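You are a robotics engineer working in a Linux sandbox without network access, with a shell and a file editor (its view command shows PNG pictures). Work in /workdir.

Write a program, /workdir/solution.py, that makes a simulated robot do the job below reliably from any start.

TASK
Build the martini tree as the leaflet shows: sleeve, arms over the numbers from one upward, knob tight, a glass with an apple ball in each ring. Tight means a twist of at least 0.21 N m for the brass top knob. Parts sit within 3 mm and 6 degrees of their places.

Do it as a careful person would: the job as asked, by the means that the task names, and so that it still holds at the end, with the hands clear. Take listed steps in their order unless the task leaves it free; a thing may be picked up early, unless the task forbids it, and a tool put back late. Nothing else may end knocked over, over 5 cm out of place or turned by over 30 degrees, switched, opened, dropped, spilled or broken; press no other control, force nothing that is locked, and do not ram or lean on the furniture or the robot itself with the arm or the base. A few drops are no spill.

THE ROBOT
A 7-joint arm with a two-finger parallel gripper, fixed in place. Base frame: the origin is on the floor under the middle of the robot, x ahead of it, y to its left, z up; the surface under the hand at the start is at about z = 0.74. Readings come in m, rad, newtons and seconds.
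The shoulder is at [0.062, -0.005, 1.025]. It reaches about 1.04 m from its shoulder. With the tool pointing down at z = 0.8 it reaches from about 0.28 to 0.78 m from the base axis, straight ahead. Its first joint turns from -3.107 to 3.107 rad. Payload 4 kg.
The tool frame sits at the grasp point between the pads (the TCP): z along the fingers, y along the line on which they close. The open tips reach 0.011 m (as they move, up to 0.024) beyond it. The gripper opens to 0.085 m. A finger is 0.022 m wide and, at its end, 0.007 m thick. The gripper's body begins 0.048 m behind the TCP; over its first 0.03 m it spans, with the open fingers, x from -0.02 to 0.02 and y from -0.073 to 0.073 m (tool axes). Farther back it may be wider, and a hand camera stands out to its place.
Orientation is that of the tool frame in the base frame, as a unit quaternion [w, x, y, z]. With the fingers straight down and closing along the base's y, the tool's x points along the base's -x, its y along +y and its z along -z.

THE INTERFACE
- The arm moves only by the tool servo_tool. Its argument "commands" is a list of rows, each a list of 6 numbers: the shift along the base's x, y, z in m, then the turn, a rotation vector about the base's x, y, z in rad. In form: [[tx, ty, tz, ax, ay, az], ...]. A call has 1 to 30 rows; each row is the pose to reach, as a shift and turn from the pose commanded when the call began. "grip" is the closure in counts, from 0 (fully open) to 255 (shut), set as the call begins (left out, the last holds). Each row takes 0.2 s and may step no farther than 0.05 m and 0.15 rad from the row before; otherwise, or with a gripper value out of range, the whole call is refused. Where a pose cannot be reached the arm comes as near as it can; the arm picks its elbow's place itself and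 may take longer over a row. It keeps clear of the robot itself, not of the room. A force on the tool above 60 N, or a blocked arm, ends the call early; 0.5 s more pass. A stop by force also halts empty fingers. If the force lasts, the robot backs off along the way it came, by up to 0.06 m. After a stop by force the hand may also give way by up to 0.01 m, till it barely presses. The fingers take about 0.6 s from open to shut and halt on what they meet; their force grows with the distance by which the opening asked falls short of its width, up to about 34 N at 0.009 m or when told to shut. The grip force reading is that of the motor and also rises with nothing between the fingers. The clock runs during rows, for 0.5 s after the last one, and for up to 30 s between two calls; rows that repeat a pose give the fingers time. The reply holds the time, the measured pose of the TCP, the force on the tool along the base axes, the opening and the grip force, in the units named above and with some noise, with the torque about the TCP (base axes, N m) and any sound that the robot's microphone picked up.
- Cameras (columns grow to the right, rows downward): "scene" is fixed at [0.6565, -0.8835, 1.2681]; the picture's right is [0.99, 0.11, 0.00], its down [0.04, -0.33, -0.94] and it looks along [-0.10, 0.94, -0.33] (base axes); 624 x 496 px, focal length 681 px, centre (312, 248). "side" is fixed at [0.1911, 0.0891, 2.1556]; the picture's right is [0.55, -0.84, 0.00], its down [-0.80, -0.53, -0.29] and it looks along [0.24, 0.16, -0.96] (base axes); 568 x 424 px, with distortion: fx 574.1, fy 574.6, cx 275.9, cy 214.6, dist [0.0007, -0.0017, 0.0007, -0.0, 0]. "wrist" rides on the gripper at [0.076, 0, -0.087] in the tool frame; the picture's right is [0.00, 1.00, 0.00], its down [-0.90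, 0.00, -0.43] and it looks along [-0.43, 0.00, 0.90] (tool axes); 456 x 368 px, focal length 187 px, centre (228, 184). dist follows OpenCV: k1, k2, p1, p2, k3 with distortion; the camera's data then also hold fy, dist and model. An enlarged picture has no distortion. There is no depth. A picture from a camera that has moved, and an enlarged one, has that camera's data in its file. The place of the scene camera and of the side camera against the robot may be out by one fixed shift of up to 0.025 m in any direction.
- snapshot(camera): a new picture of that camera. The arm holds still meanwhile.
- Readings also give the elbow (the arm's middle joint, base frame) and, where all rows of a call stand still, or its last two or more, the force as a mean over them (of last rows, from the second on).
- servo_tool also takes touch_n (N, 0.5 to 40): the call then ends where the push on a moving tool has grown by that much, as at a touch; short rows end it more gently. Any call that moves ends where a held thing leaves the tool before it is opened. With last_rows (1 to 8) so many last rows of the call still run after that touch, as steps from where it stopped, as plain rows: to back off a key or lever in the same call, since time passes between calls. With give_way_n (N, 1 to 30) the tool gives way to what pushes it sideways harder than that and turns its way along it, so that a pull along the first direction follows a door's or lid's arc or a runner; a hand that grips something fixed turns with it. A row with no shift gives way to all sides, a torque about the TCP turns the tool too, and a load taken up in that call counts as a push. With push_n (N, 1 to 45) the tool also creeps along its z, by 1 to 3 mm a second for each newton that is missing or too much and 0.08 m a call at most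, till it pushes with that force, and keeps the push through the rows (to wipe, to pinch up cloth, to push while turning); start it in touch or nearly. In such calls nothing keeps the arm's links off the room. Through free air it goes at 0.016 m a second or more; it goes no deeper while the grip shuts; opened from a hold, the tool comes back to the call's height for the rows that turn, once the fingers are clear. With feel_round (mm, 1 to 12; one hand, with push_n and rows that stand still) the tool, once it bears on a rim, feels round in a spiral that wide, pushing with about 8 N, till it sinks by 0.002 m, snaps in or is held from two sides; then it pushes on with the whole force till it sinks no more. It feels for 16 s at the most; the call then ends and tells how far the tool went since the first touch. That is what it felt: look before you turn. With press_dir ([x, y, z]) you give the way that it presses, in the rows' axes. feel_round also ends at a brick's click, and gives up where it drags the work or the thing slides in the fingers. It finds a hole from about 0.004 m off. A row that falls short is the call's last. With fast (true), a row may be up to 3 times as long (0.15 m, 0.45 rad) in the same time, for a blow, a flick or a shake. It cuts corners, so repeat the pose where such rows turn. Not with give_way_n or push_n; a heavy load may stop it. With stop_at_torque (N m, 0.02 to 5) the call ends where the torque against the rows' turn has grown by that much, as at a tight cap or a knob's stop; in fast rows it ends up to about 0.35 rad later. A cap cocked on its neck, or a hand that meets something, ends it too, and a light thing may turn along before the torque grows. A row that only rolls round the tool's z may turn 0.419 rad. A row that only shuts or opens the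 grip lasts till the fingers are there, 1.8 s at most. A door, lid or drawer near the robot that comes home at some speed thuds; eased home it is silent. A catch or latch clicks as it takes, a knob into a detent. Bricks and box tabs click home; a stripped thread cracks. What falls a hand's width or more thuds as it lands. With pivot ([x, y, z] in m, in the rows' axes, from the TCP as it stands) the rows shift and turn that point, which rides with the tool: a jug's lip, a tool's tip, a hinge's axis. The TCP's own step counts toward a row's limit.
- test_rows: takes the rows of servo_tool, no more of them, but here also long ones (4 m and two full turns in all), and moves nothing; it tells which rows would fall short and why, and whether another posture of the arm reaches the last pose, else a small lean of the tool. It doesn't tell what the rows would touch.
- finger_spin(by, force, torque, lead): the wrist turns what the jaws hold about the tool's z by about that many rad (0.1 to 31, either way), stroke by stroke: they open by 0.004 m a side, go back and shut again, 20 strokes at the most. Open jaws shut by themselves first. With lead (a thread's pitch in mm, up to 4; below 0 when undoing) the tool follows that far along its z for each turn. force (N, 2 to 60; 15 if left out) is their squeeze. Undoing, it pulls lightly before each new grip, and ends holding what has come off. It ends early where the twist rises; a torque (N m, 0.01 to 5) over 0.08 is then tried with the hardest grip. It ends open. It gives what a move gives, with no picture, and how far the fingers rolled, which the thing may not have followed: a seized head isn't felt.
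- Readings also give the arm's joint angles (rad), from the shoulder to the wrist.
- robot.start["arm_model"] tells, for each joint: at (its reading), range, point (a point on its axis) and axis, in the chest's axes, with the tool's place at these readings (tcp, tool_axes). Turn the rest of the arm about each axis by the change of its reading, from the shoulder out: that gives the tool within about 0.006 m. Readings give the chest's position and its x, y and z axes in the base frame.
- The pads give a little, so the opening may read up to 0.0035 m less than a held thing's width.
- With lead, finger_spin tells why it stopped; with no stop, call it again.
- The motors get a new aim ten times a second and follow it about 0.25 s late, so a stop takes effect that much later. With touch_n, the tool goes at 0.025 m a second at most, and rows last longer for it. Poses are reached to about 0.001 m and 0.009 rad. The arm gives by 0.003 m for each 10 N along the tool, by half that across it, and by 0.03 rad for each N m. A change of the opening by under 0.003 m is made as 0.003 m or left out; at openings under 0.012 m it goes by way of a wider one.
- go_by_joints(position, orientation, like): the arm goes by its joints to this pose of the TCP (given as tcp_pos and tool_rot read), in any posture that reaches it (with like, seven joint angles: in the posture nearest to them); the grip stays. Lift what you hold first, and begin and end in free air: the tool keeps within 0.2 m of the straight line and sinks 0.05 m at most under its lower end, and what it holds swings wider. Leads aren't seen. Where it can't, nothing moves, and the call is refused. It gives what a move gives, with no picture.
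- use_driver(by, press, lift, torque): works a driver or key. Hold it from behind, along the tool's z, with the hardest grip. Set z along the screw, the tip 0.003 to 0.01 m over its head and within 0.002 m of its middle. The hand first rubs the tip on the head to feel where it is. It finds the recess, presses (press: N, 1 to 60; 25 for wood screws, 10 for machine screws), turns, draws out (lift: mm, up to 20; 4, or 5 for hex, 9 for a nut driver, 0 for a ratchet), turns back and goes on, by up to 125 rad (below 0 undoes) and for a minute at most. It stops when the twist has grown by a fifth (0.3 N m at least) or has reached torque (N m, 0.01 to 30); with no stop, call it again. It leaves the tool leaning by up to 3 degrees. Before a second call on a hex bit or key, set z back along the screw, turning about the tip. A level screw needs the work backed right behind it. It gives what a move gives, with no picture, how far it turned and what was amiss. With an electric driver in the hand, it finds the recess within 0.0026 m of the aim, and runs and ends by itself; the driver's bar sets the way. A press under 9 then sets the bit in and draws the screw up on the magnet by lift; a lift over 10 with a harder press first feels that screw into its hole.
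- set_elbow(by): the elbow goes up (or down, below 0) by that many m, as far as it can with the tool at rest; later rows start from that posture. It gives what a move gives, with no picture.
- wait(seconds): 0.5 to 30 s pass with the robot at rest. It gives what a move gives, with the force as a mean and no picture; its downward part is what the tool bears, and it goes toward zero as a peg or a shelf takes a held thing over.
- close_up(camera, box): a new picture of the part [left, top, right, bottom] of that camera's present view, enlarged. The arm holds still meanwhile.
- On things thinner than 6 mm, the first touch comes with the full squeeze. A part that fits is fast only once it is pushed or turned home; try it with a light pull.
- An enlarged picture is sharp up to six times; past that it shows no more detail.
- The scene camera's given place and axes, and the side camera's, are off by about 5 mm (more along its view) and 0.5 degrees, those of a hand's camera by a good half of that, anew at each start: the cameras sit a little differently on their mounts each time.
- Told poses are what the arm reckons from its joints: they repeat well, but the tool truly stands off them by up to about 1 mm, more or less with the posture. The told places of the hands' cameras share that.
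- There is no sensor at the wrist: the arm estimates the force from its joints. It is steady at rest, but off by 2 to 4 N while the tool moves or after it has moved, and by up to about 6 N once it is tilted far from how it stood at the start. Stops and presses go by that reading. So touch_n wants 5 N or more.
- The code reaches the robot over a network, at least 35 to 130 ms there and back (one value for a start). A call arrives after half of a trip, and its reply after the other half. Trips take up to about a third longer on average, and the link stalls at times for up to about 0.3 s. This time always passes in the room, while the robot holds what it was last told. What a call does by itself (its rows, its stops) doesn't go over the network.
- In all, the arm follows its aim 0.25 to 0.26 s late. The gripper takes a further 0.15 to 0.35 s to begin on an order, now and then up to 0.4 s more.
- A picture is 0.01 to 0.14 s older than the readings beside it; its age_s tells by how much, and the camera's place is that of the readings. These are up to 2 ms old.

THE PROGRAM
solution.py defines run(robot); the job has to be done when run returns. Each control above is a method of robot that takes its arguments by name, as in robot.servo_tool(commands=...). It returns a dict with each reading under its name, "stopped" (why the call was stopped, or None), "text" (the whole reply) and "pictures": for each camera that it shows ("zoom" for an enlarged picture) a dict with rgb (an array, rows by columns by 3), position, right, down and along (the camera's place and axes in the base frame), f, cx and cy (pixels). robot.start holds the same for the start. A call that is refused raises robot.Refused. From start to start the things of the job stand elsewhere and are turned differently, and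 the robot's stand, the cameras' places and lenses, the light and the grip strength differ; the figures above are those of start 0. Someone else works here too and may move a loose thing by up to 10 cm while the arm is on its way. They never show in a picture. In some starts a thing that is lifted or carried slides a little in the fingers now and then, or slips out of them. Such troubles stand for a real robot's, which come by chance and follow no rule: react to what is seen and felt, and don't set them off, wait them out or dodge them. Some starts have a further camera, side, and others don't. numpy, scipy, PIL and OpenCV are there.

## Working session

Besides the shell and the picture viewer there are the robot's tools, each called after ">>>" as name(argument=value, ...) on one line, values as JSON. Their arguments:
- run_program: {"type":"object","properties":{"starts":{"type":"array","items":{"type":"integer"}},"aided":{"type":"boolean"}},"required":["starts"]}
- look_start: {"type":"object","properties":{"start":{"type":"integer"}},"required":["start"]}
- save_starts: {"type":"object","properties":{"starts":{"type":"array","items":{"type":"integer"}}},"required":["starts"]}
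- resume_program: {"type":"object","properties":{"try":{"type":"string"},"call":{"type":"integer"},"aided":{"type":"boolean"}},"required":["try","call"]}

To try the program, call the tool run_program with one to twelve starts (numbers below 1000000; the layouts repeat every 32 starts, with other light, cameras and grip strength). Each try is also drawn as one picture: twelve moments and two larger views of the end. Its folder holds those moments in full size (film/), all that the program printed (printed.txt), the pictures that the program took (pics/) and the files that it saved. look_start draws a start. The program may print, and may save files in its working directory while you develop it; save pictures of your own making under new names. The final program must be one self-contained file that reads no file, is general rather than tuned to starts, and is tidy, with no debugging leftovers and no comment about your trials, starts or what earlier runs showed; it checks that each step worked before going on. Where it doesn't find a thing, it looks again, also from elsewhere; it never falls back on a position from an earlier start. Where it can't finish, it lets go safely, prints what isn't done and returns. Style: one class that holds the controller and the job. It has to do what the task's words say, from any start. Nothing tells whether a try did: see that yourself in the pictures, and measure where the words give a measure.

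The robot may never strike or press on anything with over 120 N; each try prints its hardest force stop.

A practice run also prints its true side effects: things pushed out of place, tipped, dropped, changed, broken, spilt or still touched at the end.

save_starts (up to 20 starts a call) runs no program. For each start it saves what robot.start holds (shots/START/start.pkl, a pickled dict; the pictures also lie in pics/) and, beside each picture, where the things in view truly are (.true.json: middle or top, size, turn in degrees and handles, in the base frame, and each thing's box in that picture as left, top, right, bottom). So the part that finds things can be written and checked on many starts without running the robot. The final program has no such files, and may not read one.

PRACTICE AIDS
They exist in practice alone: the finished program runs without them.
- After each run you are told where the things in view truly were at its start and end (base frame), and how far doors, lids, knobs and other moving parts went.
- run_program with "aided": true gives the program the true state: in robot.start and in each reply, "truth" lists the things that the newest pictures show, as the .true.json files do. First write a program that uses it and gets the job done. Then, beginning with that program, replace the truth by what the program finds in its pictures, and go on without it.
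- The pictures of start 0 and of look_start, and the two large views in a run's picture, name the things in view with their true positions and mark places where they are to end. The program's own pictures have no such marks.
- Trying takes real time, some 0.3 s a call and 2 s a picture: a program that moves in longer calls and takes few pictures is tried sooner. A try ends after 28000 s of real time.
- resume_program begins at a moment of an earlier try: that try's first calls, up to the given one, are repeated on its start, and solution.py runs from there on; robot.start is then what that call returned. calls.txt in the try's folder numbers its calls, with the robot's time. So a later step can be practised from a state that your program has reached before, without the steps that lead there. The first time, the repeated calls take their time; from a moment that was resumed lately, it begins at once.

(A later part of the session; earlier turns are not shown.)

```bash
cd /workdir; cat dev/p4_move.py dev/p5_look.py
```

```text
class MartiniTreeBuilder:
    """The controller and the job."""

    def __init__(self, robot):
        self.robot = robot
        self.tool_error = np.eye(4)  # where the fingers are in the told tool frame
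        self.lag = np.zeros(6)       # how far the tool stands off the pose that was commanded
        self.read(robot.start)
        self.lens = robot.start["pictures"]["wrist"]
        self.eye_in_hand = inv(self.tool) @ self.told_camera(self.lens)  # the hand camera in the tool frame
        self.mount_error = np.eye(4)  # its true pose in its told frame
        self.base = None
        self.numbers = None  # angles of the numbers one to five in the base's frame
        self.disc = None     # the base in the scene camera's picture; None while its place is in doubt
        self.loose = []      # the parts that lie about
        self.mounted = []    # the parts on the tree, each with its seat in the base's frame
        self.held = None     # the part in the hand, with its grip: its pose in the tool frame
        self.in_doubt = True  # whether parts may lie elsewhere than thought
        self.way_out = None  # a free tool pose that a straight move leads back to
        self.boards, self.table, self.grey, self.bare = [], None, None, None
        self.fixtures = np.zeros((0, 3))
        self.random = np.random.default_rng(0)

    # ------------------------------------------------------------------------------------- moving

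    def read(self, reply):
        """Takes over the readings of a reply and tells why the call was stopped, if it was."""
        self.reply = reply
        self.tool = pose(reply["tcp_pos"], Rotation.from_quat(np.roll(reply["tool_rot"], -1)).as_matrix()) @ self.tool_error
        self.joints = np.array(reply["joint angles"])
        self.opening = reply["gripper_width"]
        return reply["stopped"]

    def slide(self, target, step=0.02, touch=None):
        """Moves the tool straight to a pose, or to a touch of so many newtons; tells why it was stopped, if it was."""
        change = difference(self.tool, target) - self.lag
        count = int(np.clip(np.ceil(max(norm(change[:3]) / step, norm(change[3:]) / 0.08)), 1, 29))
        shares = np.r_[np.arange(1, count + 1) / count, 1]
        stopped = self.read(self.robot.servo_tool(commands=np.outer(shares, change).tolist(),
                                                  **{"touch_n": touch} if touch else {}))
        miss = difference(self.tool, target)
        self.lag = 0.7 * miss * (not stopped and norm(miss[:3]) < 0.002 and norm(miss[3:]) < 0.02)
        return stopped

    def move(self, target, **options):
        """Moves the tool straight to a pose where nothing should be in its way."""
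        if self.slide(target, **options):
            raise Mishap(self.reply["stopped"])

    def set_opening(self, width):
        counts = int(np.clip(round((0.0851 - width) / 0.000333), 0, 255))
        self.read(self.robot.servo_tool(commands=[[0.0] * 6], grip=counts))

    def holding(self):
        """Whether the fingers still press on the held part."""
        return self.reply["grip_force"] > 2 and self.opening > 0.6 * self.held.width

    def tree(self):
        """The base and all that is on it."""
        for thing in self.mounted:
            thing.pose = self.base.pose @ thing.seat
        return [self.base] + self.mounted if self.base else []

    def obstacles(self, things=None, points=None):
        """A search tree over these things, or all that stand about, and these points, or the room's."""
        things = self.tree() + self.loose if things is None else things
        return search_tree(b"".join(thing.pose.tobytes() for thing in things), tuple(thing.kind for thing in things),
                           np.asarray(self.fixtures if points is None else points).tobytes())

    def round_the_rod(self):
        """A search tree over the space in which the rod may stand if someone has just moved the base."""
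        points = np.vstack([grid((0, 0), 0.1, 0.025, height) for height in np.linspace(0, ROD_TOP, 8)]).reshape(-1, 3)
        return self.obstacles([], carry(self.base.pose, points[norm(points[:, :2], axis=1) < 0.1]))

    def ground(self, points):
        """Height of the table or the board under points."""
        heights = np.full(len(points), TABLE)
        for board in self.boards:
            heights[(abs(carry(inv(board.pose), points)[:, :2]) < board.half).all(1)] = TABLE + BOARD
        return heights

    def headroom(self, tools, opening):
        """How far the hand keeps above the table, and above the boards with their rings and pegs."""
        points = (hand_corners(opening) @ np.swapaxes(np.array(tools)[:, :3], 1, 2)).reshape(-1, 3)
        if self.table is None or self.disc is None:
            return points[:, 2].min() - TABLE - 0.3  # anything may stand anywhere
        return (points[:, 2] - TABLE - 1.3 * (self.ground(points) - TABLE)).min()

    @staticmethod
    def clearance(tools, opening, obstacles, enough=0.03):
        """The least distance from the hand to the obstacles."""
        corners = hand_corners(opening)[:, :3]
        low, high, least = corners.min(0) - enough, corners.max(0) + enough, enough
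        for tool in tools:
            points = carry(inv(tool), obstacles.data[obstacles.query_ball_point(carry(tool, -0.16 * UP), 0.25)])
            points = points[((points > low) & (points < high)).all(1)]
            least = min(least, hand_distance(points, opening).min(initial=enough))
            if least <= 0:
                break
        return least

    def arm_is_clear(self, joints, obstacles):
        """Whether the forearm keeps away from the surroundings."""
        elbow, wrist, _ = forward(joints)
        points = np.linspace(elbow, wrist, 6).reshape(-1, 3)
        return (points[:, 2].min() > TABLE + 0.075
                and obstacles.query(points, distance_upper_bound=0.08)[0].min() > 0.075)

    def travel(self, tool, joints):
        """Takes the arm to a tool pose and posture by joint moves that keep clear of everything."""
        obstacles, self.way_out = self.obstacles(), None
        for attempt in range(3):
            route = next(islice(self.free_routes(self.joints, joints, obstacles), attempt, None), None)
            if route is None:
                break
            try:
                for q, target in zip(route[1:], list(forward(route)[2][1:-1]) + [tool @ inv(self.tool_error)]):
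                    if q is route[-1]:
                        self.watch_base()
                    orientation = np.roll(Rotation.from_matrix(target[:3, :3]).as_quat(), 1)
                    if self.read(self.robot.go_by_joints(position=target[:3, 3].tolist(),
                                                         orientation=orientation.tolist(), like=q.tolist())):
                        raise Mishap(self.reply["stopped"])
                self.read(self.robot.wait(seconds=0.5))
                self.lag = np.zeros(6)
                return
            except self.robot.Refused:
                continue
        raise NoWay("found no free route")

    def free_routes(self, start, goal, obstacles):
        """Those routes on which the arm, the hand and its load touch nothing."""
        def room(tool):
            least = min(self.clearance([tool], self.opening, obstacles), 0.6 * self.headroom([tool], self.opening))
            if self.held:
                load = carry(tool @ self.held.grip, cloud(self.held.kind)[::3])
                least = min(least, obstacles.query(load, distance_upper_bound=0.03)[0].min(),
                            0.6 * (load[:, 2] - self.ground(load)).min())
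            return least

        ends = forward([start, goal])[2]
        margins = [min(room(end) * 0.8, room(end) - 0.002) for end in ends]
        from_mast = min(0.062, mast_distance([start, goal]).min() - 0.005)

        def free(first, second, growth, most, berth):
            q = np.linspace(first, second, 3 + int((abs(second - first) @ [8, 8, 6, 6, 4, 4, 2]) * 4))
            tools = forward(q)[2]
            places = tools[:, :3, 3]
            off_line = norm(places - np.linspace(places[0], places[-1], len(q)), axis=1).max()
            if off_line > 0.17 or places[:, 2].min() < min(places[[0, -1], 2]) - 0.04:
                return False
            passing = norm(places[:, None, :2] - ends[:, :2, 3], axis=2).min(1) > 0.04
            if berth and self.base and self.clearance(tools[passing], self.opening, self.round_the_rod()) < 0.02:
                return False
            needed = np.min([margin + growth * norm(places - end[:3, 3], axis=1)
                             for margin, end in zip(margins, ends)], 0).clip(None, most)
            return (mast_distance(q).min() > from_mast and self.arm_is_clear(q, obstacles)
                    and all(room(tools[i]) >= needed[i] for i in np.argsort(places[:, 2])))

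        for strictness, tries in (((0.2, 0.028, True), 0), ((0.2, 0.028, False), 0), ((0.05, 0.016, False), 20),
                                  ((0.02, 0.008, False), 60)):
            for route in self.routes(start, goal, tries):
                if all(free(*leg, *strictness) for leg in zip(route, route[1:])):
                    yield route

    def routes(self, start, goal, tries):
        """Lists of postures from start to goal, the simple and low ones first, and at last some random tries."""
        def raised(q, height):
            wrist = forward(q)[1] + height * UP - SHOULDER_AT
            wrist *= min(1, 0.71 / norm(wrist))
            tool = shifted(forward(q)[2], wrist + SHOULDER_AT - forward(q)[1])
            options = inverse(tool).clip(0.1 - JOINT_LIMITS, JOINT_LIMITS - 0.1)
            return options[abs(options - q).sum(1).argmin()]

        yield [start, goal]
        for height in (0.0, 0.06, 0.12, 0.2, 0.3):
            yield [start, raised((start + goal) / 2, height), goal]
            if height:
                first, last = raised(start, height), raised(goal, height)
                yield [start, first, goal]
                yield [start, last, goal]
                yield [start, first, last, goal]
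                yield [start, first, raised((first + last) / 2, 0.03), last, goal]
        for _ in range(tries):
            first, last = (raised(q, self.random.uniform(0.03, 0.3)) for q in (start, goal))
            between = np.linspace(first, last, 4)[1:3] + self.random.normal(0, 0.2, (2, 7))
            yield [start, first, *(raised(q, 0.05) for q in between), last, goal]

    # ------------------------------------------------------------------------------------ looking

    @staticmethod
    def told_camera(picture):
        axes = np.column_stack([picture["right"], picture["down"], picture["along"]])
        return pose(picture["position"], Rotation.from_matrix(axes).as_matrix())

    def make_view(self, picture):
        image = picture["rgb"].astype(np.float32)
        told = self.told_camera(picture)
        edges, noise = edge_field(image)
        return Record(image=image, edges=edges, noise=noise, planes=None, told=told, camera=told @ self.mount_error,
                      focal=picture["f"], centre=np.array([picture["cx"], picture["cy"]]) - 0.5,
                      tool=self.tool, opening=self.opening)

    def enlarge(self, box):
        return self.robot.close_up(camera="wrist", box=[int(round(edge)) for edge in box])["pictures"]["zoom"]

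    def close_up(self, points, border=0.01):
        """An enlarged view that holds these points and a border round them."""
        size = np.array(self.lens["rgb"].shape[1::-1])
        eye = Record(camera=self.tool @ self.eye_in_hand, focal=self.lens["f"], centre=size / 2)
        pixels = project(eye, points).clip(0, size)
        border = border * eye.focal / norm(points - eye.camera[:3, 3], axis=1).min()
        extent = size * np.clip(((np.ptp(pixels, axis=0) + 2 * border) / size).max(), 1 / 6, 1)
        corner = ((pixels.min(0) + pixels.max(0) - extent) / 2).clip(0, size - extent)
        return self.make_view(self.enlarge(np.r_[corner, corner + extent]))

    def panorama(self, zoom=3):
        """One large view, put together from enlarged pictures of all that the fingers leave free."""
        height, width = self.lens["rgb"].shape[:2]
        rows = int(np.ceil(0.6 * zoom))
        image = np.zeros((rows * height - zoom, zoom * width, 3), np.float32)
        whole = {"f": zoom * self.lens["f"], "cx": zoom * self.lens["cx"], "cy": zoom * self.lens["cy"]}
        for column, row in product(range(zoom), range(rows)):
            tile = self.enlarge(np.array([column, row, column + 1, row + 1]) * [width, height, width, height] / zoom)
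            scale = whole["f"] / tile["f"]
            warp = np.array([[scale, 0, whole["cx"] - 0.5 - scale * (tile["cx"] - 0.5)],
                             [0, scale, whole["cy"] - 0.5 - scale * (tile["cy"] - 0.5)]])
            part = cv2.warpAffine(tile["rgb"], warp, image.shape[1::-1], flags=cv2.INTER_CUBIC,
                                  borderMode=cv2.BORDER_REPLICATE).astype(np.float32)
            top, left = row * height, column * width
            if column or row:  # each picture has its own exposure
                seam = np.s_[top:top + height, left - 1] if column else np.s_[top - 1, :width]
                part *= np.median((image[seam] + 1) / (part[seam] + 1))
            image[top:top + height, left:left + width] = part[top:top + height, left:left + width]
        return self.make_view({**tile, **whole, "rgb": image})

    def go_to_see(self, point, offset, across=None):
        """Aims the camera at a point from about this offset, its rows running along `across` if given."""
        inward = unit((SHOULDER_AT - point) * (1, 1, 0))
        tools, costs = [], []
        pulls = (-0.45, -0.3, -0.15, 0, 0.15, 0.3, 0.5, 0.75, 1)
        for pull, scale, roll in product(pulls, (0.85, 1, 1.2, 1.5), np.arange(12) * 30 * DEG):
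            eye = point + scale * norm(offset) * unit(unit(offset) + pull * inward)
            ray = unit(point - eye)
            right = unit(np.cross(np.cross(ray, heading(roll)), ray))
            camera = pose(eye, np.column_stack([right, np.cross(ray, right), ray])) @ turn("x", -18 * DEG)
            tools.append(camera @ inv(self.eye_in_hand))
            costs.append(4 * abs(pull) + 4 * abs(scale - 1) + (0 if across is None else 3 - 3 * (right @ across) ** 2))
        joints, effort = postures(np.array(tools)[:, None], self.joints)
        obstacles = self.obstacles()
        usable = (i for i in np.argsort(effort + costs) if np.isfinite(effort[i])
                  and self.clearance([tools[i]], self.opening, obstacles) > 0.025
                  and self.headroom([tools[i]], self.opening) > 0.03
                  and self.arm_is_clear(joints[i], obstacles))
        for i in islice(usable, 6):
            with suppress(NoWay):
                self.travel(tools[i], joints[i, 0])
                return
        raise NoWay("found no place to look from")

    def all_but(self, thing):
        """The things that may hide this one."""
        in_the_hand = [Record(kind=self.held.kind, pose=self.tool @ self.held.grip)] if self.held else []
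        return [other for other in self.tree() + self.loose if other is not thing] + in_the_hand * (self.held is not thing)

    def is_gone(self, thing, views, *spreads, **more):
        """Measures a thing that the views should show well; tells whether they show that it is not there."""
        shown = sum(len(visible_outline(view, thing.kind, thing.pose, self.all_but(thing))) for view in views)
        return shown > 25 and not self.measure(thing, views, *spreads, **more) and thing.score < 0.6 * SURE[thing.kind]

    def measure(self, thing, views, shift=0.002, tilt=0.03, yaw=0.05, reach=0.004):
        """Fits a thing to views, near where it is thought to be; tells whether it is there."""
        others = self.all_but(thing)
        shift = np.broadcast_to(shift, 3)
        frame, _ = fit(thing.kind, thing.pose, views, [*shift, 0.001, 0.001, yaw], np.geomspace(reach, 0.001, 4), others)
        frame, thing.score = fit(thing.kind, frame, views, [*shift, tilt, tilt, yaw], (0.0012, 0.001, 0.001), others)
        if thing.score > 0.8 * SURE[thing.kind]:
            thing.pose, thing.seat = frame, inv(self.base.pose) @ frame
        return thing.score > 0.8 * SURE[thing.kind]

    def find_base(self):
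        """Looks for the base from high up."""
        self.slide(lifted(self.tool, max(0, TABLE + 0.38 - self.tool[2, 3])), touch=10 if self.base else None)
        for azimuth in (22, -20, 55, 0, -55, 40):
            with suppress(Mishap):
                outward = heading(azimuth * DEG)
                self.go_to_see(0.56 * outward + TABLE * UP, 0.52 * UP - 0.04 * outward, np.cross(UP, outward))
                overview = self.panorama(2)
                self.study_base(dark_disc(overview))
                self.boards = self.boards or find_boards([overview], self.base.pose)
                self.watch_base(anew=True)
                return
        raise Mishap("did not find the base")

    def from_three_sides(self, centre, points):
        """Views of points from three places high over a centre."""
        views = []
        for angle in (-100, 0, 100):
            side = carry(turn("z", angle * DEG), unit(centre * (-1, -1, 0)))
            self.go_to_see(centre + 0.05 * UP, 0.12 * side + 0.4 * UP, np.cross(UP, side))
            views.append(self.close_up(points))
        return views

    def study_base(self, frame):
        """Measures the base and reads its numbers."""
        views = self.from_three_sides(frame[:3, 3], carry(frame, cloud("base")))
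        frame, _, score = calibrate(frame, views)
        numbers, likeness = read_numbers(frame, views)
        self.log(f"BASE score {score:.2f} numbers {likeness:.2f} {numbers / DEG}")  # DEBUG
        if min(score / SURE["base"], likeness / 0.6) < (0.6 if self.mounted else 1):
            raise Mishap("that is not the base")
        self.base, self.numbers = Record(kind="base", pose=frame @ turn("z", numbers[0])), numbers - numbers[0]

    def watch_base(self, anew=False):
        """Makes sure, by the scene camera, that the base does not stand somewhere else by now."""
        if not (anew or self.disc):
            return
        picture = self.robot.snapshot(camera="scene")["pictures"]["scene"]
        light = cv2.GaussianBlur(picture["rgb"].mean(2, dtype=np.float32), (0, 0), 1.5)
        if anew:
            eye = Record(camera=self.told_camera(picture), focal=picture["f"], centre=(picture["cx"], picture["cy"]))
            rim = project(eye, carry(self.base.pose, circle(0.075, DISC / 2)[:, :3]))
            size = np.ptp(rim, axis=0).astype(int)
            darkest = cv2.minMaxLoc(cv2.getRectSubPix(cv2.blur(light, size), (51, 51), rim.mean(0)))[2]
            centre = rim.mean(0) + darkest - 25
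            self.disc = Record(centre=centre, size=size + 16, patch=cv2.getRectSubPix(light, size + 16, centre))
        window = cv2.getRectSubPix(light, self.disc.size + (160, 100), self.disc.centre)
        likeness = cv2.matchTemplate(window, self.disc.patch, cv2.TM_CCOEFF_NORMED)
        self.log(f"WATCH here {likeness[49:52, 78:83].max():.2f} best {likeness.max():.2f} {np.array(cv2.minMaxLoc(likeness)[3]) - (80, 50)}")  # DEBUG
        if likeness.max() > max(0.6, likeness[49:52, 78:83].max() + 0.08):
            self.disc = None
            raise Mishap("the base has been moved")

    def survey(self):
        """Takes stock of the parts that lie about; looks a second time if some are missing."""
        found = []
        for strictness in (1, 0.8):
            if any(self.missing(kind, found) for kind in KIT):
                views = self.look_over_table()
                if self.table is None:
                    self.get_bearings(views)
                self.loose = found = self.take_stock(views, found, strictness)
        self.in_doubt = False

    def missing(self, kind, found):
        return KIT[kind] - sum(thing.kind == kind for thing in self.mounted + found + [self.held] if thing)

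    def look_over_table(self):
        """Views of the table from several places along it."""
        centre = self.base.pose[:3, 3]
        outward = unit(centre * (1, 1, 0))
        if self.boards:
            ends = [centre] + [board.pose[:3, 3] for board in self.boards]
            along = unit(ends[-1] - ends[-2])
        else:
            along = np.cross(UP, outward)
        along *= np.sign(along @ (self.tool[:3, 3] - centre) + 1e-6)
        outward = unit(outward - along * (along @ outward))
        views = []
        for aside, out, back in ((0.33, 0.01, 0.2), (0, 0, 0.2), (-0.33, 0.01, 0.2),
                                 (-0.38, 0.05, 0.03), (-0.15, 0.04, 0.03), (0.15, 0.04, 0.03), (0.38, 0.05, 0.03)):
            with suppress(NoWay):
                aside, out = self.random.normal((aside, out), 0.015)
                self.go_to_see(centre + aside * along + out * outward, 0.46 * UP - back * outward, along)
                views.append(self.panorama())
        if len(views) < 3:
            raise Mishap("saw too little of the table")
        return views

    def get_bearings(self, views):
        """Finds the true places of the camera and of the fingers on the hand, and the fixed things in the room."""
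        self.base.pose, self.mount_error, _ = calibrate(self.base.pose, views)
        fingers = [self.close_up(carry(self.tool, pad[:, :3]), 0.009) for pad in np.split(pad_edges(self.opening), 2)]
        self.tool_error = pose(finger_offset(fingers))
        self.read(self.reply)
        self.eye_in_hand = inv(self.tool) @ fingers[0].camera
        self.log(f'CALIBRATED {difference(np.eye(4), self.mount_error) * 1000} fingers {self.tool_error[:3, 3] * 1000} base {self.base.pose[:3, 3] * 1000}')  # DEBUG
        self.grey, self.boards = table_grey(views, self.base.pose), find_boards(views, self.base.pose)
        self.table = find_table(views, self.base.pose, self.boards)
        self.fixtures = np.vstack(find_leaflets(views, self.random) + [fence(self.table)])
        self.bare = bare_table(views, self.base.pose, self.table, self.grey)

    def take_stock(self, views, found, strictness):
        """The parts found so far, and those of the missing ones that the views show."""
        spots = grid(self.base.pose[:3, 3], 0.62, 0.0027).reshape(-1, 3)
        spots = spots[within(self.table, spots, -0.02) & (norm(spots[:, :2], axis=1) < 1.0)]
        spots = spots[cKDTree(self.fixtures[:, :2]).query(spots[:, :2], distance_upper_bound=0.007)[0] > 0.007]
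        spots = spots[busy(views, spots + 0.02 * UP)]
        spots[:, 2] = self.ground(spots)
        for ways, kind in product((USUAL, UNUSUAL), KIT):
            if self.missing(kind, found) and kind in ways:
                found = found + search(kind, self.missing(kind, found), views, spots, self.tree() + found, self.grey,
                                       ways, strictness)
        return found
```

```bash
cd /workdir; cat dev/p3_grip.py dev/p6_plan.py dev/p7_job.py
```

```text
# ------------------------------------------------------------------------------------------- grips

# Where a part may be held: height on its axis, width there, depth behind the fingertips, and cost.
HOLDS = {"sleeve": [(0.052, 0.028, 0.009, 0), (0.052, 0.028, 0.0045, 0.3), (0.035, 0.028, 0.0045, 0.8)],
         "arm": [(0.0235, 0.028, 0.009, 0)],
         "knob": [(0.022, 0.030, 0.009, 0), (0.022, 0.030, 0.004, 0.3), (0.006, 0.024, 0.004, 1.5)],
         "glass": [(RIM, 0.056, 0.008, 0)],
         "ball": [(0, 0.022, 0.0035, 0)]}
# The cost of leaning the tool from that axis by so many degrees; above zero the camera comes towards the axis.
LEANS = {"sleeve": {-72: 2.5, -48: 1.5, -36: 1.5, 0: 2.5, 36: 1, 48: 0, 60: 0.2, 72: 1, 84: 2.5},
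         "arm": {-60: 2.5, -36: 1.5, -24: 1.5, 0: 0.6, 36: 0, 48: 0.1, 60: 0.6, 72: 2.5},
         "knob": {-72: 2, -48: 1, 0: 0, 48: 0.5, 72: 2},
         "glass": {-60: 2.5, 0: 0, 24: 0.2, 48: 0.6, 60: 1.2, 84: 2.5},
         "ball": {-48: 2.4, 0: 0, 48: 2}}
SQUEEZE = {"sleeve": OPEN, "arm": OPEN, "knob": OPEN, "glass": 0.004, "ball": 0.0035}  # asked for, under the width
SLACK = {"sleeve": 0.011, "arm": 0.011, "knob": 0.011, "glass": 0.012, "ball": 0.008}  # to come to a part or leave it
AROUND = turn("z", np.arange(24) * 15 * DEG)
END_FOR_END = pose(SLEEVE * UP) @ turn("x", np.pi)


def holds(thing, leans):
    """The tool poses in a thing's frame at which it can be gripped from above, with widths and costs."""
    tools, widths, costs = [], [], []
    for frame in (np.eye(4), END_FOR_END) if thing.kind == "sleeve" else (np.eye(4),):
        upward = (thing.pose @ frame)[2]
        around = frame @ turn("z", np.arctan2(upward[1], upward[0])) @ AROUND
        for (height, width, depth, cost), lean in product(HOLDS[thing.kind], leans):
            tools.extend(around @ pose(height * UP) @ turn("y", lean * DEG) @ POINT_DOWN @ pose((depth - fingertip(width)) * UP))
            widths += [width] * len(around)
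            costs += [cost + np.interp(lean, *zip(*LEANS[thing.kind].items()))] * len(around)
    sideways, downward = (thing.pose @ tools)[:, 2, 1:3].T
    usable = (abs(sideways) < 0.6) & (downward < -0.3)
    return np.array(tools)[usable], np.array(widths)[usable], (costs + 4 * abs(sideways))[usable]


def in_hand(kind, grip):
    """The pose of a part in the tool frame; a ball has no turn of its own and takes that of the hand."""
    return pose(grip[:3, 3], POINT_DOWN[:3, :3]) if kind == "ball" else grip


def lifted(frames, height):
    return pose(height * UP) @ frames


def drawn_off(tools, distance):
    """Tool poses moved upward as steeply as they can without going towards either finger."""
    closing = tools[..., :3, 1]
    return pose(distance * unit(UP - closing * closing[..., 2:])) @ tools


def between(path, step=0.016):
    """Poses at short steps along a path that does not turn."""
    return np.concatenate([np.linspace(start, end, 2 + int(norm(end - start) / step)) for start, end in zip(path, path[1:])])

    # ----------------------------------------------------------------------------------- planning

    def undone(self):
        done = [(thing.kind, thing.number) for thing in self.mounted]
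        return [step for step in STEPS if step not in done]

    def part_on_tree(self, kind, number):
        return next(thing for thing in self.mounted if thing.kind == kind and thing.number == number)

    def seats(self, kind, number):
        """The poses in the base's frame, all equally good, in which a part may be let go on the tree."""
        if kind == "sleeve":
            return np.array([pose(DISC * UP) @ turn("z", angle) @ end for angle in self.numbers for end in (np.eye(4), END_FOR_END)])
        if kind == "arm":
            return pose((DISC + SLEEVE + number * HUB) * UP) @ turn("z", self.numbers[[number]])
        if kind == "knob":
            return pose(ROD_TOP * UP) @ AROUND
        if kind == "glass":
            return pose(carry(self.part_on_tree("arm", number).seat, (RING_AT, 0, RING_TOP)) - GLASS_WAIST * UP) @ AROUND
        mouth = carry(self.part_on_tree("glass", number).seat, RIM * UP)
        return np.array([pose(mouth + (0.004 + abs(lean) * 0.00015) * UP) @ around @ turn("y", lean * DEG)
                         for lean in (0, 15, 30, -15, -30) for around in AROUND])

    def goal(self, kind, number):
        """A part's seats on the tree, how far it is lowered into them, and how far the tool may lean there."""
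        rise = {"sleeve": ROD_TOP - DISC + 0.02, "arm": ROD_TOP - DISC - SLEEVE - number * HUB + 0.02,
                "knob": 0.03, "glass": GLASS_WAIST + 0.025, "ball": 0.04}[kind]
        return Record(seats=self.seats(kind, number), rise=rise, aside=0.08 * (kind in ("sleeve", "arm", "knob")),
                      lean=0.1 if kind == "knob" else 1.25, then=None, on_tree=True)

    def parking(self, kind, then):
        """Seats on the bare table where a part can be set down for a new grip; they lead on to a goal, if given."""
        reach = norm((cloud(kind) - MIDDLE[kind]), axis=1).max() + 0.015
        spots = self.bare[self.bare[:, 3] > reach, :3]
        spots = spots[norm(spots - self.base.pose[:3, 3], axis=1) > CROWN + reach]
        room = self.obstacles().query(spots + 0.02 * UP, distance_upper_bound=0.2)[0].clip(0, reach + 0.08)
        merit = room - 0.4 * abs(norm(spots[:, :2], axis=1) - 0.52) + self.random.normal(0, 0.003, len(spots))
        merit[room < reach] = -np.inf
        seats = []
        for _ in range(3):
            if np.isfinite(merit.max(initial=-np.inf)):
                spot = spots[merit.argmax()]
                merit[norm(spots - spot, axis=1) < 0.12] = -np.inf
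                seats.extend(inv(self.base.pose) @ pose(spot) @ resting_poses(kind, PARKED))
        seats = np.reshape(seats, (-1, 1, 4, 4)) @ (AROUND[:1] if kind == "arm" else AROUND)
        return Record(seats=seats.reshape(-1, 4, 4), rise=0.06, aside=0, lean=1.25, then=then, on_tree=False, verdicts={})

    def leads_on(self, kind, seat, goal):
        """Whether a part that is parked in this seat can be taken from there to where it belongs."""
        key = tuple(seat[:3, 0 if kind == "arm" else 2].round(2)), tuple(carry(seat, MIDDLE[kind]).round(2))
        if key not in goal.verdicts:
            parked = Record(kind=kind, pose=self.base.pose @ seat)
            goal.verdicts[key] = self.plan_pick(parked, goal.then, enough=1) is not None
        return goal.verdicts[key]

    def tightness(self, kind, width, path, joints, near, far):
        """The cost of a path for how close the hand comes to the things far, that it has no business with."""
        tools, opening = between(path), width + SLACK[kind]
        if self.headroom(tools, width) < 0.0025 or not self.arm_is_clear(joints, far):
            return np.inf
        tools = tools[np.argsort(tools[:, 2, 3])]
        room = self.clearance(tools, opening, far, 0.02)
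        if room < 0.003 or self.clearance(tools, opening, near, 0.004) < 0.0025:
            return np.inf
        return 4 * (1 - room / 0.02) ** 2

    def plan_placing(self, thing, grip, width, goal, joints, limit=np.inf):
        """The cheapest way to take a part, held in this grip, to one of a goal's seats and to let go; or None."""
        tools = self.base.pose @ goal.seats @ inv(grip)
        usable = (abs(tools[:, 2, 1]) < 0.25) & (tools[:, 2, 2] < -np.cos(goal.lean))
        indices, seats, tools = np.flatnonzero(usable), goal.seats[usable], tools[usable]
        if not len(tools):
            return None
        lookout = pose(goal.rise * UP - goal.aside * unit(tools[:, :3, 0] * (1, 1, 0))) @ tools
        paths = np.stack([lookout, lifted(tools, goal.rise), lifted(tools, goal.rise / 2), tools, tools @ pose(-0.07 * UP)], 1)
        joints, costs = postures(paths, joints)
        costs += 3 * (1 - abs(seats[:, 2, 2])) ** 0.5 + 5 * abs(tools[:, 2, 1])
        others = [other for other in self.loose if other is not thing]
        near = self.obstacles(self.tree(), [])
        far = self.obstacles(others if goal.on_tree else others + self.tree())
        best = None
        for i in np.argsort(costs):
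            if costs[i] >= limit:
                break
            load = lifted(self.base.pose @ seats[i], np.array([0, 0.02, 0.05])[:, None])[:, :3]
            load = (np.c_[cloud(thing.kind), np.ones(len(cloud(thing.kind)))] @ np.swapaxes(load, 1, 2)).reshape(-1, 3)
            if far.query(load, distance_upper_bound=0.004)[0].min() < 0.002:
                continue
            cost = costs[i] + self.tightness(thing.kind, width, paths[i], joints[i], near, far)
            if cost < limit and (goal.then is None or self.leads_on(thing.kind, seats[i], goal)):
                best = Record(cost=cost, index=indices[i], seat=seats[i], path=paths[i], joints=joints[i], goal=goal)
                limit = cost - 0.3
        return best

    def plan_pick(self, thing, goal, limit=np.inf, enough=5):
        """The cheapest grip on a part with which it can be taken to a goal; or None."""
        tools, widths, costs = holds(thing, np.arange(-168, 181, 12) if goal.lean > 0.2 else [0])
        if not len(tools):
            return None
        paths = np.stack([drawn_off(thing.pose @ tools, height) for height in (0.08, 0.04, 0)], 1)
        joints, effort = postures(paths, self.joints)
        costs += effort
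        near = self.obstacles([thing], [])
        far = self.obstacles([other for other in self.tree() + self.loose if other is not thing])
        best = None
        for i in np.argsort(costs):
            if costs[i] + 0.6 >= limit or not enough:
                break
            cost = costs[i] + self.tightness(thing.kind, widths[i], paths[i], joints[i], near, far)
            if cost + 0.6 < limit:
                grip = in_hand(thing.kind, inv(tools[i]))
                placing = self.plan_placing(thing, grip, widths[i], goal, joints[i, 0], limit - cost)
                if placing:
                    best = Record(cost=cost + placing.cost, thing=thing, width=widths[i], path=paths[i], joints=joints[i],
                                  placing=placing)
                    limit, enough = best.cost, enough - 1
        return best

    def goals(self, kind):
        """Where a part is to go if it is due; failing that, where it can be set down to be gripped anew."""
        due, number = self.undone()[0]
        if kind == due:
            goal = self.goal(kind, number)
            yield goal
            yield self.parking(kind, goal)
        yield self.parking(kind, None)

    def choose(self):
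        """The best plan to pick up a loose part of the kind that is due, or first one that is in the way."""
        due, centre = self.undone()[0][0], self.base.pose[:3, 3]
        wanted = [thing for thing in self.loose if thing.kind == due]
        under_crown = [thing for thing in self.loose if norm((surface(thing) - centre)[:, :2], axis=1).min() < CROWN]
        near = [thing for thing in self.loose if any(0 < norm(middle(thing) - middle(one)) < 0.12 for one in wanted)]
        for things, kind in product((under_crown * (due == "arm"), wanted, near), KIT):
            things = [thing for thing in things if thing.kind == kind]
            for goal in self.goals(kind) if things else ():
                best = None
                for thing in things:
                    best = self.plan_pick(thing, goal, best.cost if best else np.inf) or best
                if best:
                    return best
        self.in_doubt = True
        raise Mishap(f"found no {due} that can be gripped")

    # ----------------------------------------------------------------------------------- handling

    def grasp(self, plan):
        """Closes the fingers on a part, looking at it on the way down."""
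        thing, target = plan.thing, plan.path[-1]
        self.travel(plan.path[0], plan.joints[0])
        self.set_opening(plan.width + SLACK[thing.kind])
        self.way_out, self.in_doubt = self.tool, True
        self.check_around(thing)
        for height in (0.025, 0):
            self.watch_base()
            before = thing.pose
            if not self.measure(thing, [self.close_up(surface(thing))], (0.002, 0.002, 0.001), 0.02):
                raise Mishap(f"the {thing.kind} is not where it was")
            pinch = carry(inv(before) @ target, fingertip(plan.width) * UP)[2] * UP
            target = shifted(target, carry(thing.pose, pinch) - carry(before, pinch),
                             np.cross(before[:3, 2], thing.pose[:3, 2]), carry(before, pinch))
            self.move(drawn_off(target, height), touch=8)
        self.set_opening(plan.width - SQUEEZE[thing.kind])
        thing.grip, thing.width, thing.setbacks = in_hand(thing.kind, inv(self.tool) @ thing.pose), plan.width, 0
        self.loose, self.mounted = ([other for other in things if other is not thing] for things in (self.loose, self.mounted))
        self.held = thing
        if not self.holding() or abs(self.opening + 0.001 - plan.width) > 0.004:
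            self.let_go()
            raise Mishap(f"the fingers did not close on the {thing.kind}")
        self.in_doubt = False

    def pick(self, plan):
        """Takes up a loose part and sees how it lies in the hand."""
        self.grasp(plan)
        self.move(drawn_off(self.tool, 0.08), step=0.012)
        self.look_at_hand(anew=True)

    def check_around(self, thing):
        """Makes sure that what stood round a part is still in its place."""
        near = [other for other in self.loose if other is not thing and norm(middle(other) - middle(thing)) < 0.12]
        view = self.close_up(np.vstack([surface(other) for other in near + [thing]]))
        for other in near:
            if in_sight(view, surface(other)[::8]).mean() > 0.9:
                self.measure(Record(**vars(other)), [view])

    def look_at_hand(self, view=None, anew=False):
        """Measures how the held part lies in the hand; unless it has just been taken, it should lie as before."""
        thing, before = self.held, self.held.grip
        if not self.holding():
            raise Mishap(f"the {thing.kind} has slipped out of the fingers")
        view = view or self.close_up(carry(self.tool @ before, cloud(thing.kind)), 0.006)
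        turns = turn("z", np.arange(0, 72, 12 if anew and thing.kind == "sleeve" else 72) * DEG)
        pinch = carry(self.tool, (fingertip(thing.width) - 0.008) * UP)
        for slips in ([(0, 0)], product((0, 0.005, 0.01), (0, -7, 7, -14, 14, -22, 22, -30, 30))):
            tries = []
            for (drop, swing), turned in product(slips, turns):
                thing.pose = shifted(self.tool @ before @ turned, -drop * UP, swing * DEG * self.tool[:3, 1], pinch)
                self.measure(thing, [view], 0.002, 0.03, 0.08)
                tries.append((thing.score, thing.pose))
            thing.score, thing.pose = max(tries, key=lambda tried: tried[0])
            if thing.score > SURE[thing.kind]:
                break
        if thing.score < 0.8 * SURE[thing.kind]:
            raise Mishap(f"cannot make out the {thing.kind} in the hand")
        thing.grip = in_hand(thing.kind, inv(self.tool) @ thing.pose)
        if not anew and (norm(thing.grip[:3, 3] - before[:3, 3]) > 0.008 or norm(thing.grip[:3, 2] - before[:3, 2]) > 0.1):
            raise Mishap(f"the {thing.kind} has slid in the fingers")

    def look_at_base(self, *views):
        if not self.measure(self.base, views, (0.002, 0.002, 0.0007), 0.002, 0.02):
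            self.disc = None
            raise Mishap("the base is not where it was")

    def let_go(self):
        """Opens the fingers and draws them back; until it is seen again, the part may lie anywhere."""
        thing, self.held, self.in_doubt = self.held, None, True
        thing.pose = self.tool @ thing.grip
        self.set_opening(thing.width + SLACK[thing.kind])
        self.way_out = self.tool @ pose(-0.07 * UP)
        self.move(self.way_out, step=0.012)
        return thing

    def over(self, seat, height):
        """The tool pose that has the held part at a height over its seat."""
        return lifted(self.base.pose @ seat, height) @ inv(self.held.grip)

    def height_over(self, seat):
        return (self.tool @ self.held.grip - self.base.pose @ seat)[2, 3]

    def lower(self, seat, height, force=6, step=0.01):
        """Lowers the held part to a height over its seat; tells how far over that it has come to stand."""
        self.slide(self.over(seat, height), step, force)
        if not self.holding():
            raise Mishap(f"the {self.held.kind} has slipped out of the fingers")
        return self.height_over(seat) - height

    def thread(self, seat, entry):
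        """Feels the held part past the edge that it meets at this height over its seat."""
        for attempt in range(8):
            aim = pose(0.0007 * attempt ** 0.5 * heading(2.4 * attempt)) @ seat
            self.lower(aim, entry + 0.004)
            self.look_at_hand()
            if self.lower(aim, entry - 0.015, 5, 0.003) < 0.005:
                return
        raise Mishap(f"the {self.held.kind} does not go in")

    def come_over_rod(self, plan):
        """Measures the rod's top from aside, then brings the held part over it."""
        self.look_at_base(self.close_up(surface(self.base)), self.close_up(carry(self.base.pose, corners(0.012, SHOULDER))))
        self.way_out = self.over(plan.seat, plan.goal.rise)
        self.move(self.way_out)
        self.look_at_hand()

    def stack(self, plan, number):
        """Guides the held sleeve or arm down the rod."""
        self.come_over_rod(plan)
        self.thread(plan.seat, SHOULDER - carry(plan.seat, cloud(self.held.kind))[:, 2].min())
        if not any(self.lower(plan.seat, -0.001, force) < 0.003 for force in (10, 20)):
            raise Mishap(f"the {self.held.kind} sticks on the rod")

    def screw_on(self, plan, number):
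        """Sets the held knob on the stud and turns it tight."""
        self.come_over_rod(plan)
        for attempt in range(8):
            aim = pose(0.0007 * attempt ** 0.5 * heading(2.4 * attempt)) @ plan.seat
            self.lower(aim, 0.004)
            self.look_at_hand()
            if self.lower(aim, -0.009, 6, 0.003) < 0.006:
                return self.tighten()
        raise Mishap("the knob does not go on the stud")

    def tighten(self):
        """Spins the knob between the fingers down the stud until it is tight on the arms."""
        seat = self.rest("knob", 0)
        while self.height_over(seat) > -0.004:
            if self.read(self.robot.finger_spin(by=31, lead=PITCH_MM, torque=1.45 * TIGHT)):
                self.log(f"height {self.height_over(seat) * 1000:.1f}")  # DEBUG
                if "twist" in self.reply["stopped"] and self.height_over(seat) < 0.002:
                    self.tight = True
                    return
                break
        self.let_go()
        raise Mishap("the knob has not come home")

    def hang(self, plan, number):
        """Lowers the held glass, foot first, through an arm's ring."""
        arm = self.part_on_tree("arm", number)
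        view = self.close_up(carry(arm.pose, circle(RING_OUTER, 0, RING_AT)[:, :3]))
        if self.is_gone(arm, [view], (0.002, 0.002, 0.0003), 0.003):
            self.disc = None
            raise Mishap("the ring is not where it was")
        seat = self.seats("glass", number)[plan.index]
        self.thread(seat, GLASS_WAIST)
        self.lower(seat, 0.012, 5)
        self.look_at_hand()
        if self.lower(seat, 0, 5, 0.004) > 0.002:
            raise Mishap("the glass does not sink into the ring")

    def fill(self, plan, number):
        """Brings the held ball into the mouth of a glass."""
        glass = self.part_on_tree("glass", number)
        if self.is_gone(glass, [self.close_up(surface(glass))], (0.002, 0.002, 0.001)):
            self.disc = None
            raise Mishap("the glass is not where it was")
        if self.lower(self.seats("ball", number)[plan.index], 0, 5) > 0.003:
            raise Mishap("the hand met something over the glass")

    def rest(self, kind, number):
        """The pose in the base's frame that a part has on the finished tree."""
        if kind == "knob":
            return pose((DISC + SLEEVE + KIT["arm"] * HUB) * UP)
        if kind == "ball":
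            return pose(carry(self.part_on_tree("glass", number).seat, BALL_SEAT * UP))
        return self.seats(kind, number)[0]

    def note_if_seated(self, kind, number, views):
        """Counts a part as mounted if the views show it in its place on the tree."""
        thing = Record(kind=kind, number=number, pose=self.base.pose @ self.rest(kind, number))
        seated = self.measure(thing, views, (0.001, 0.001, 0.0005), 0.05 if kind == "glass" else 0.003)
        if seated:
            self.mounted.append(thing)
        return seated

    def put_down(self, goals):
        """Takes the held part to the first of these goals that it can reach."""
        thing = self.held
        plan = next(filter(None, (self.plan_placing(thing, thing.grip, thing.width, goal, self.joints) for goal in goals)), None)
        if plan is None:
            raise Mishap(f"found no place for the {thing.kind}")
        self.travel(plan.path[0], plan.joints[0])
        self.way_out, in_doubt = self.tool, self.in_doubt
        if plan.goal.on_tree:
            kind, number = self.undone()[0]
            self.look_at_hand()
            handle = {"sleeve": self.stack, "arm": self.stack, "knob": self.screw_on, "glass": self.hang, "ball": self.fill}
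            handle[kind](plan, number)
            self.let_go()
            seen = self.note_if_seated(kind, number, [self.close_up(carry(self.base.pose @ self.rest(kind, number), cloud(kind)))])
        else:
            with suppress(Mishap):
                self.look_at_hand(anew=True)
            self.lower(plan.seat, -0.001)
            self.loose.append(self.let_go())
            seen = self.measure(thing, [self.close_up(surface(thing))], 0.003, 0.05, 0.2, 0.006)
        if not seen:
            raise Mishap(f"the {thing.kind} is not where it was let go")
        self.in_doubt = in_doubt

    # ------------------------------------------------------------------------------------ the job

    def review_tree(self):
        """Looks at the tree from three sides to see which parts are on it."""
        centre = self.base.pose[:3, 3]
        views = self.from_three_sides(centre, np.vstack([circle(CROWN, height)[:, :3] for height in (0, ROD_TOP)]) + centre)
        self.look_at_base(*views)
        for thing in self.tree()[1:]:
            if thing.kind == "arm":
                self.measure(thing, views, (0.0005, 0.0005, 0.0003), 0.003, reach=0.006)
            if thing.kind in ("glass", "ball") and self.is_gone(thing, views, 0.001, 0.05):
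                self.mounted = [other for other in self.mounted if other is not thing]
        if self.undone():
            self.note_if_seated(*self.undone()[0], views)

    def advance(self):
        """Does the next thing that has to be done."""
        if self.disc is None:
            self.find_base()
        elif self.held:
            self.put_down(self.goals(self.held.kind) if self.held.setbacks < 3 else [self.parking(self.held.kind, None)])
        elif self.in_doubt:
            if self.table is not None:
                self.review_tree()
            self.survey()
        else:
            self.pick(self.choose())

    def back_out(self):
        """Gets the hand into free air after a mishap."""
        self.read(self.robot.wait(seconds=0.5))
        if self.held and not self.holding():
            self.set_opening(self.held.width + SLACK[self.held.kind])
            self.held, self.in_doubt = None, True
        if self.held:
            self.held.setbacks += 1
        if self.way_out is not None:
            self.slide(self.way_out, 0.01, 20)

    def build(self):
        """Works until the tree is complete or nothing more comes of it, and says what is left undone."""
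        fewest, fruitless = len(self.undone()), 0
        while self.undone() and fruitless < 25:
            try:
                self.advance()
                if len(self.undone()) < fewest and self.mounted[-1].kind in ("knob",) or not self.undone():
                    self.review_tree()
            except Mishap as mishap:
                self.log(f"MISHAP {mishap}")  # DEBUG
                print(f"Trying again: {mishap}.")
                if CONFIG.get("strict"): return  # DEBUG
                self.back_out()
            fruitless = 0 if len(self.undone()) < fewest else fruitless + 1
            fewest = min(fewest, len(self.undone()))
        if self.held:
            with suppress(Mishap):
                self.put_down([self.parking(self.held.kind, None)])
        left = ", ".join(f"{kind} {number + 1}" for kind, number in self.undone())
        print(f"Not done: {left}." if left else "The martini tree is built.")


def run(robot):
    MartiniTreeBuilder(robot).build()
```

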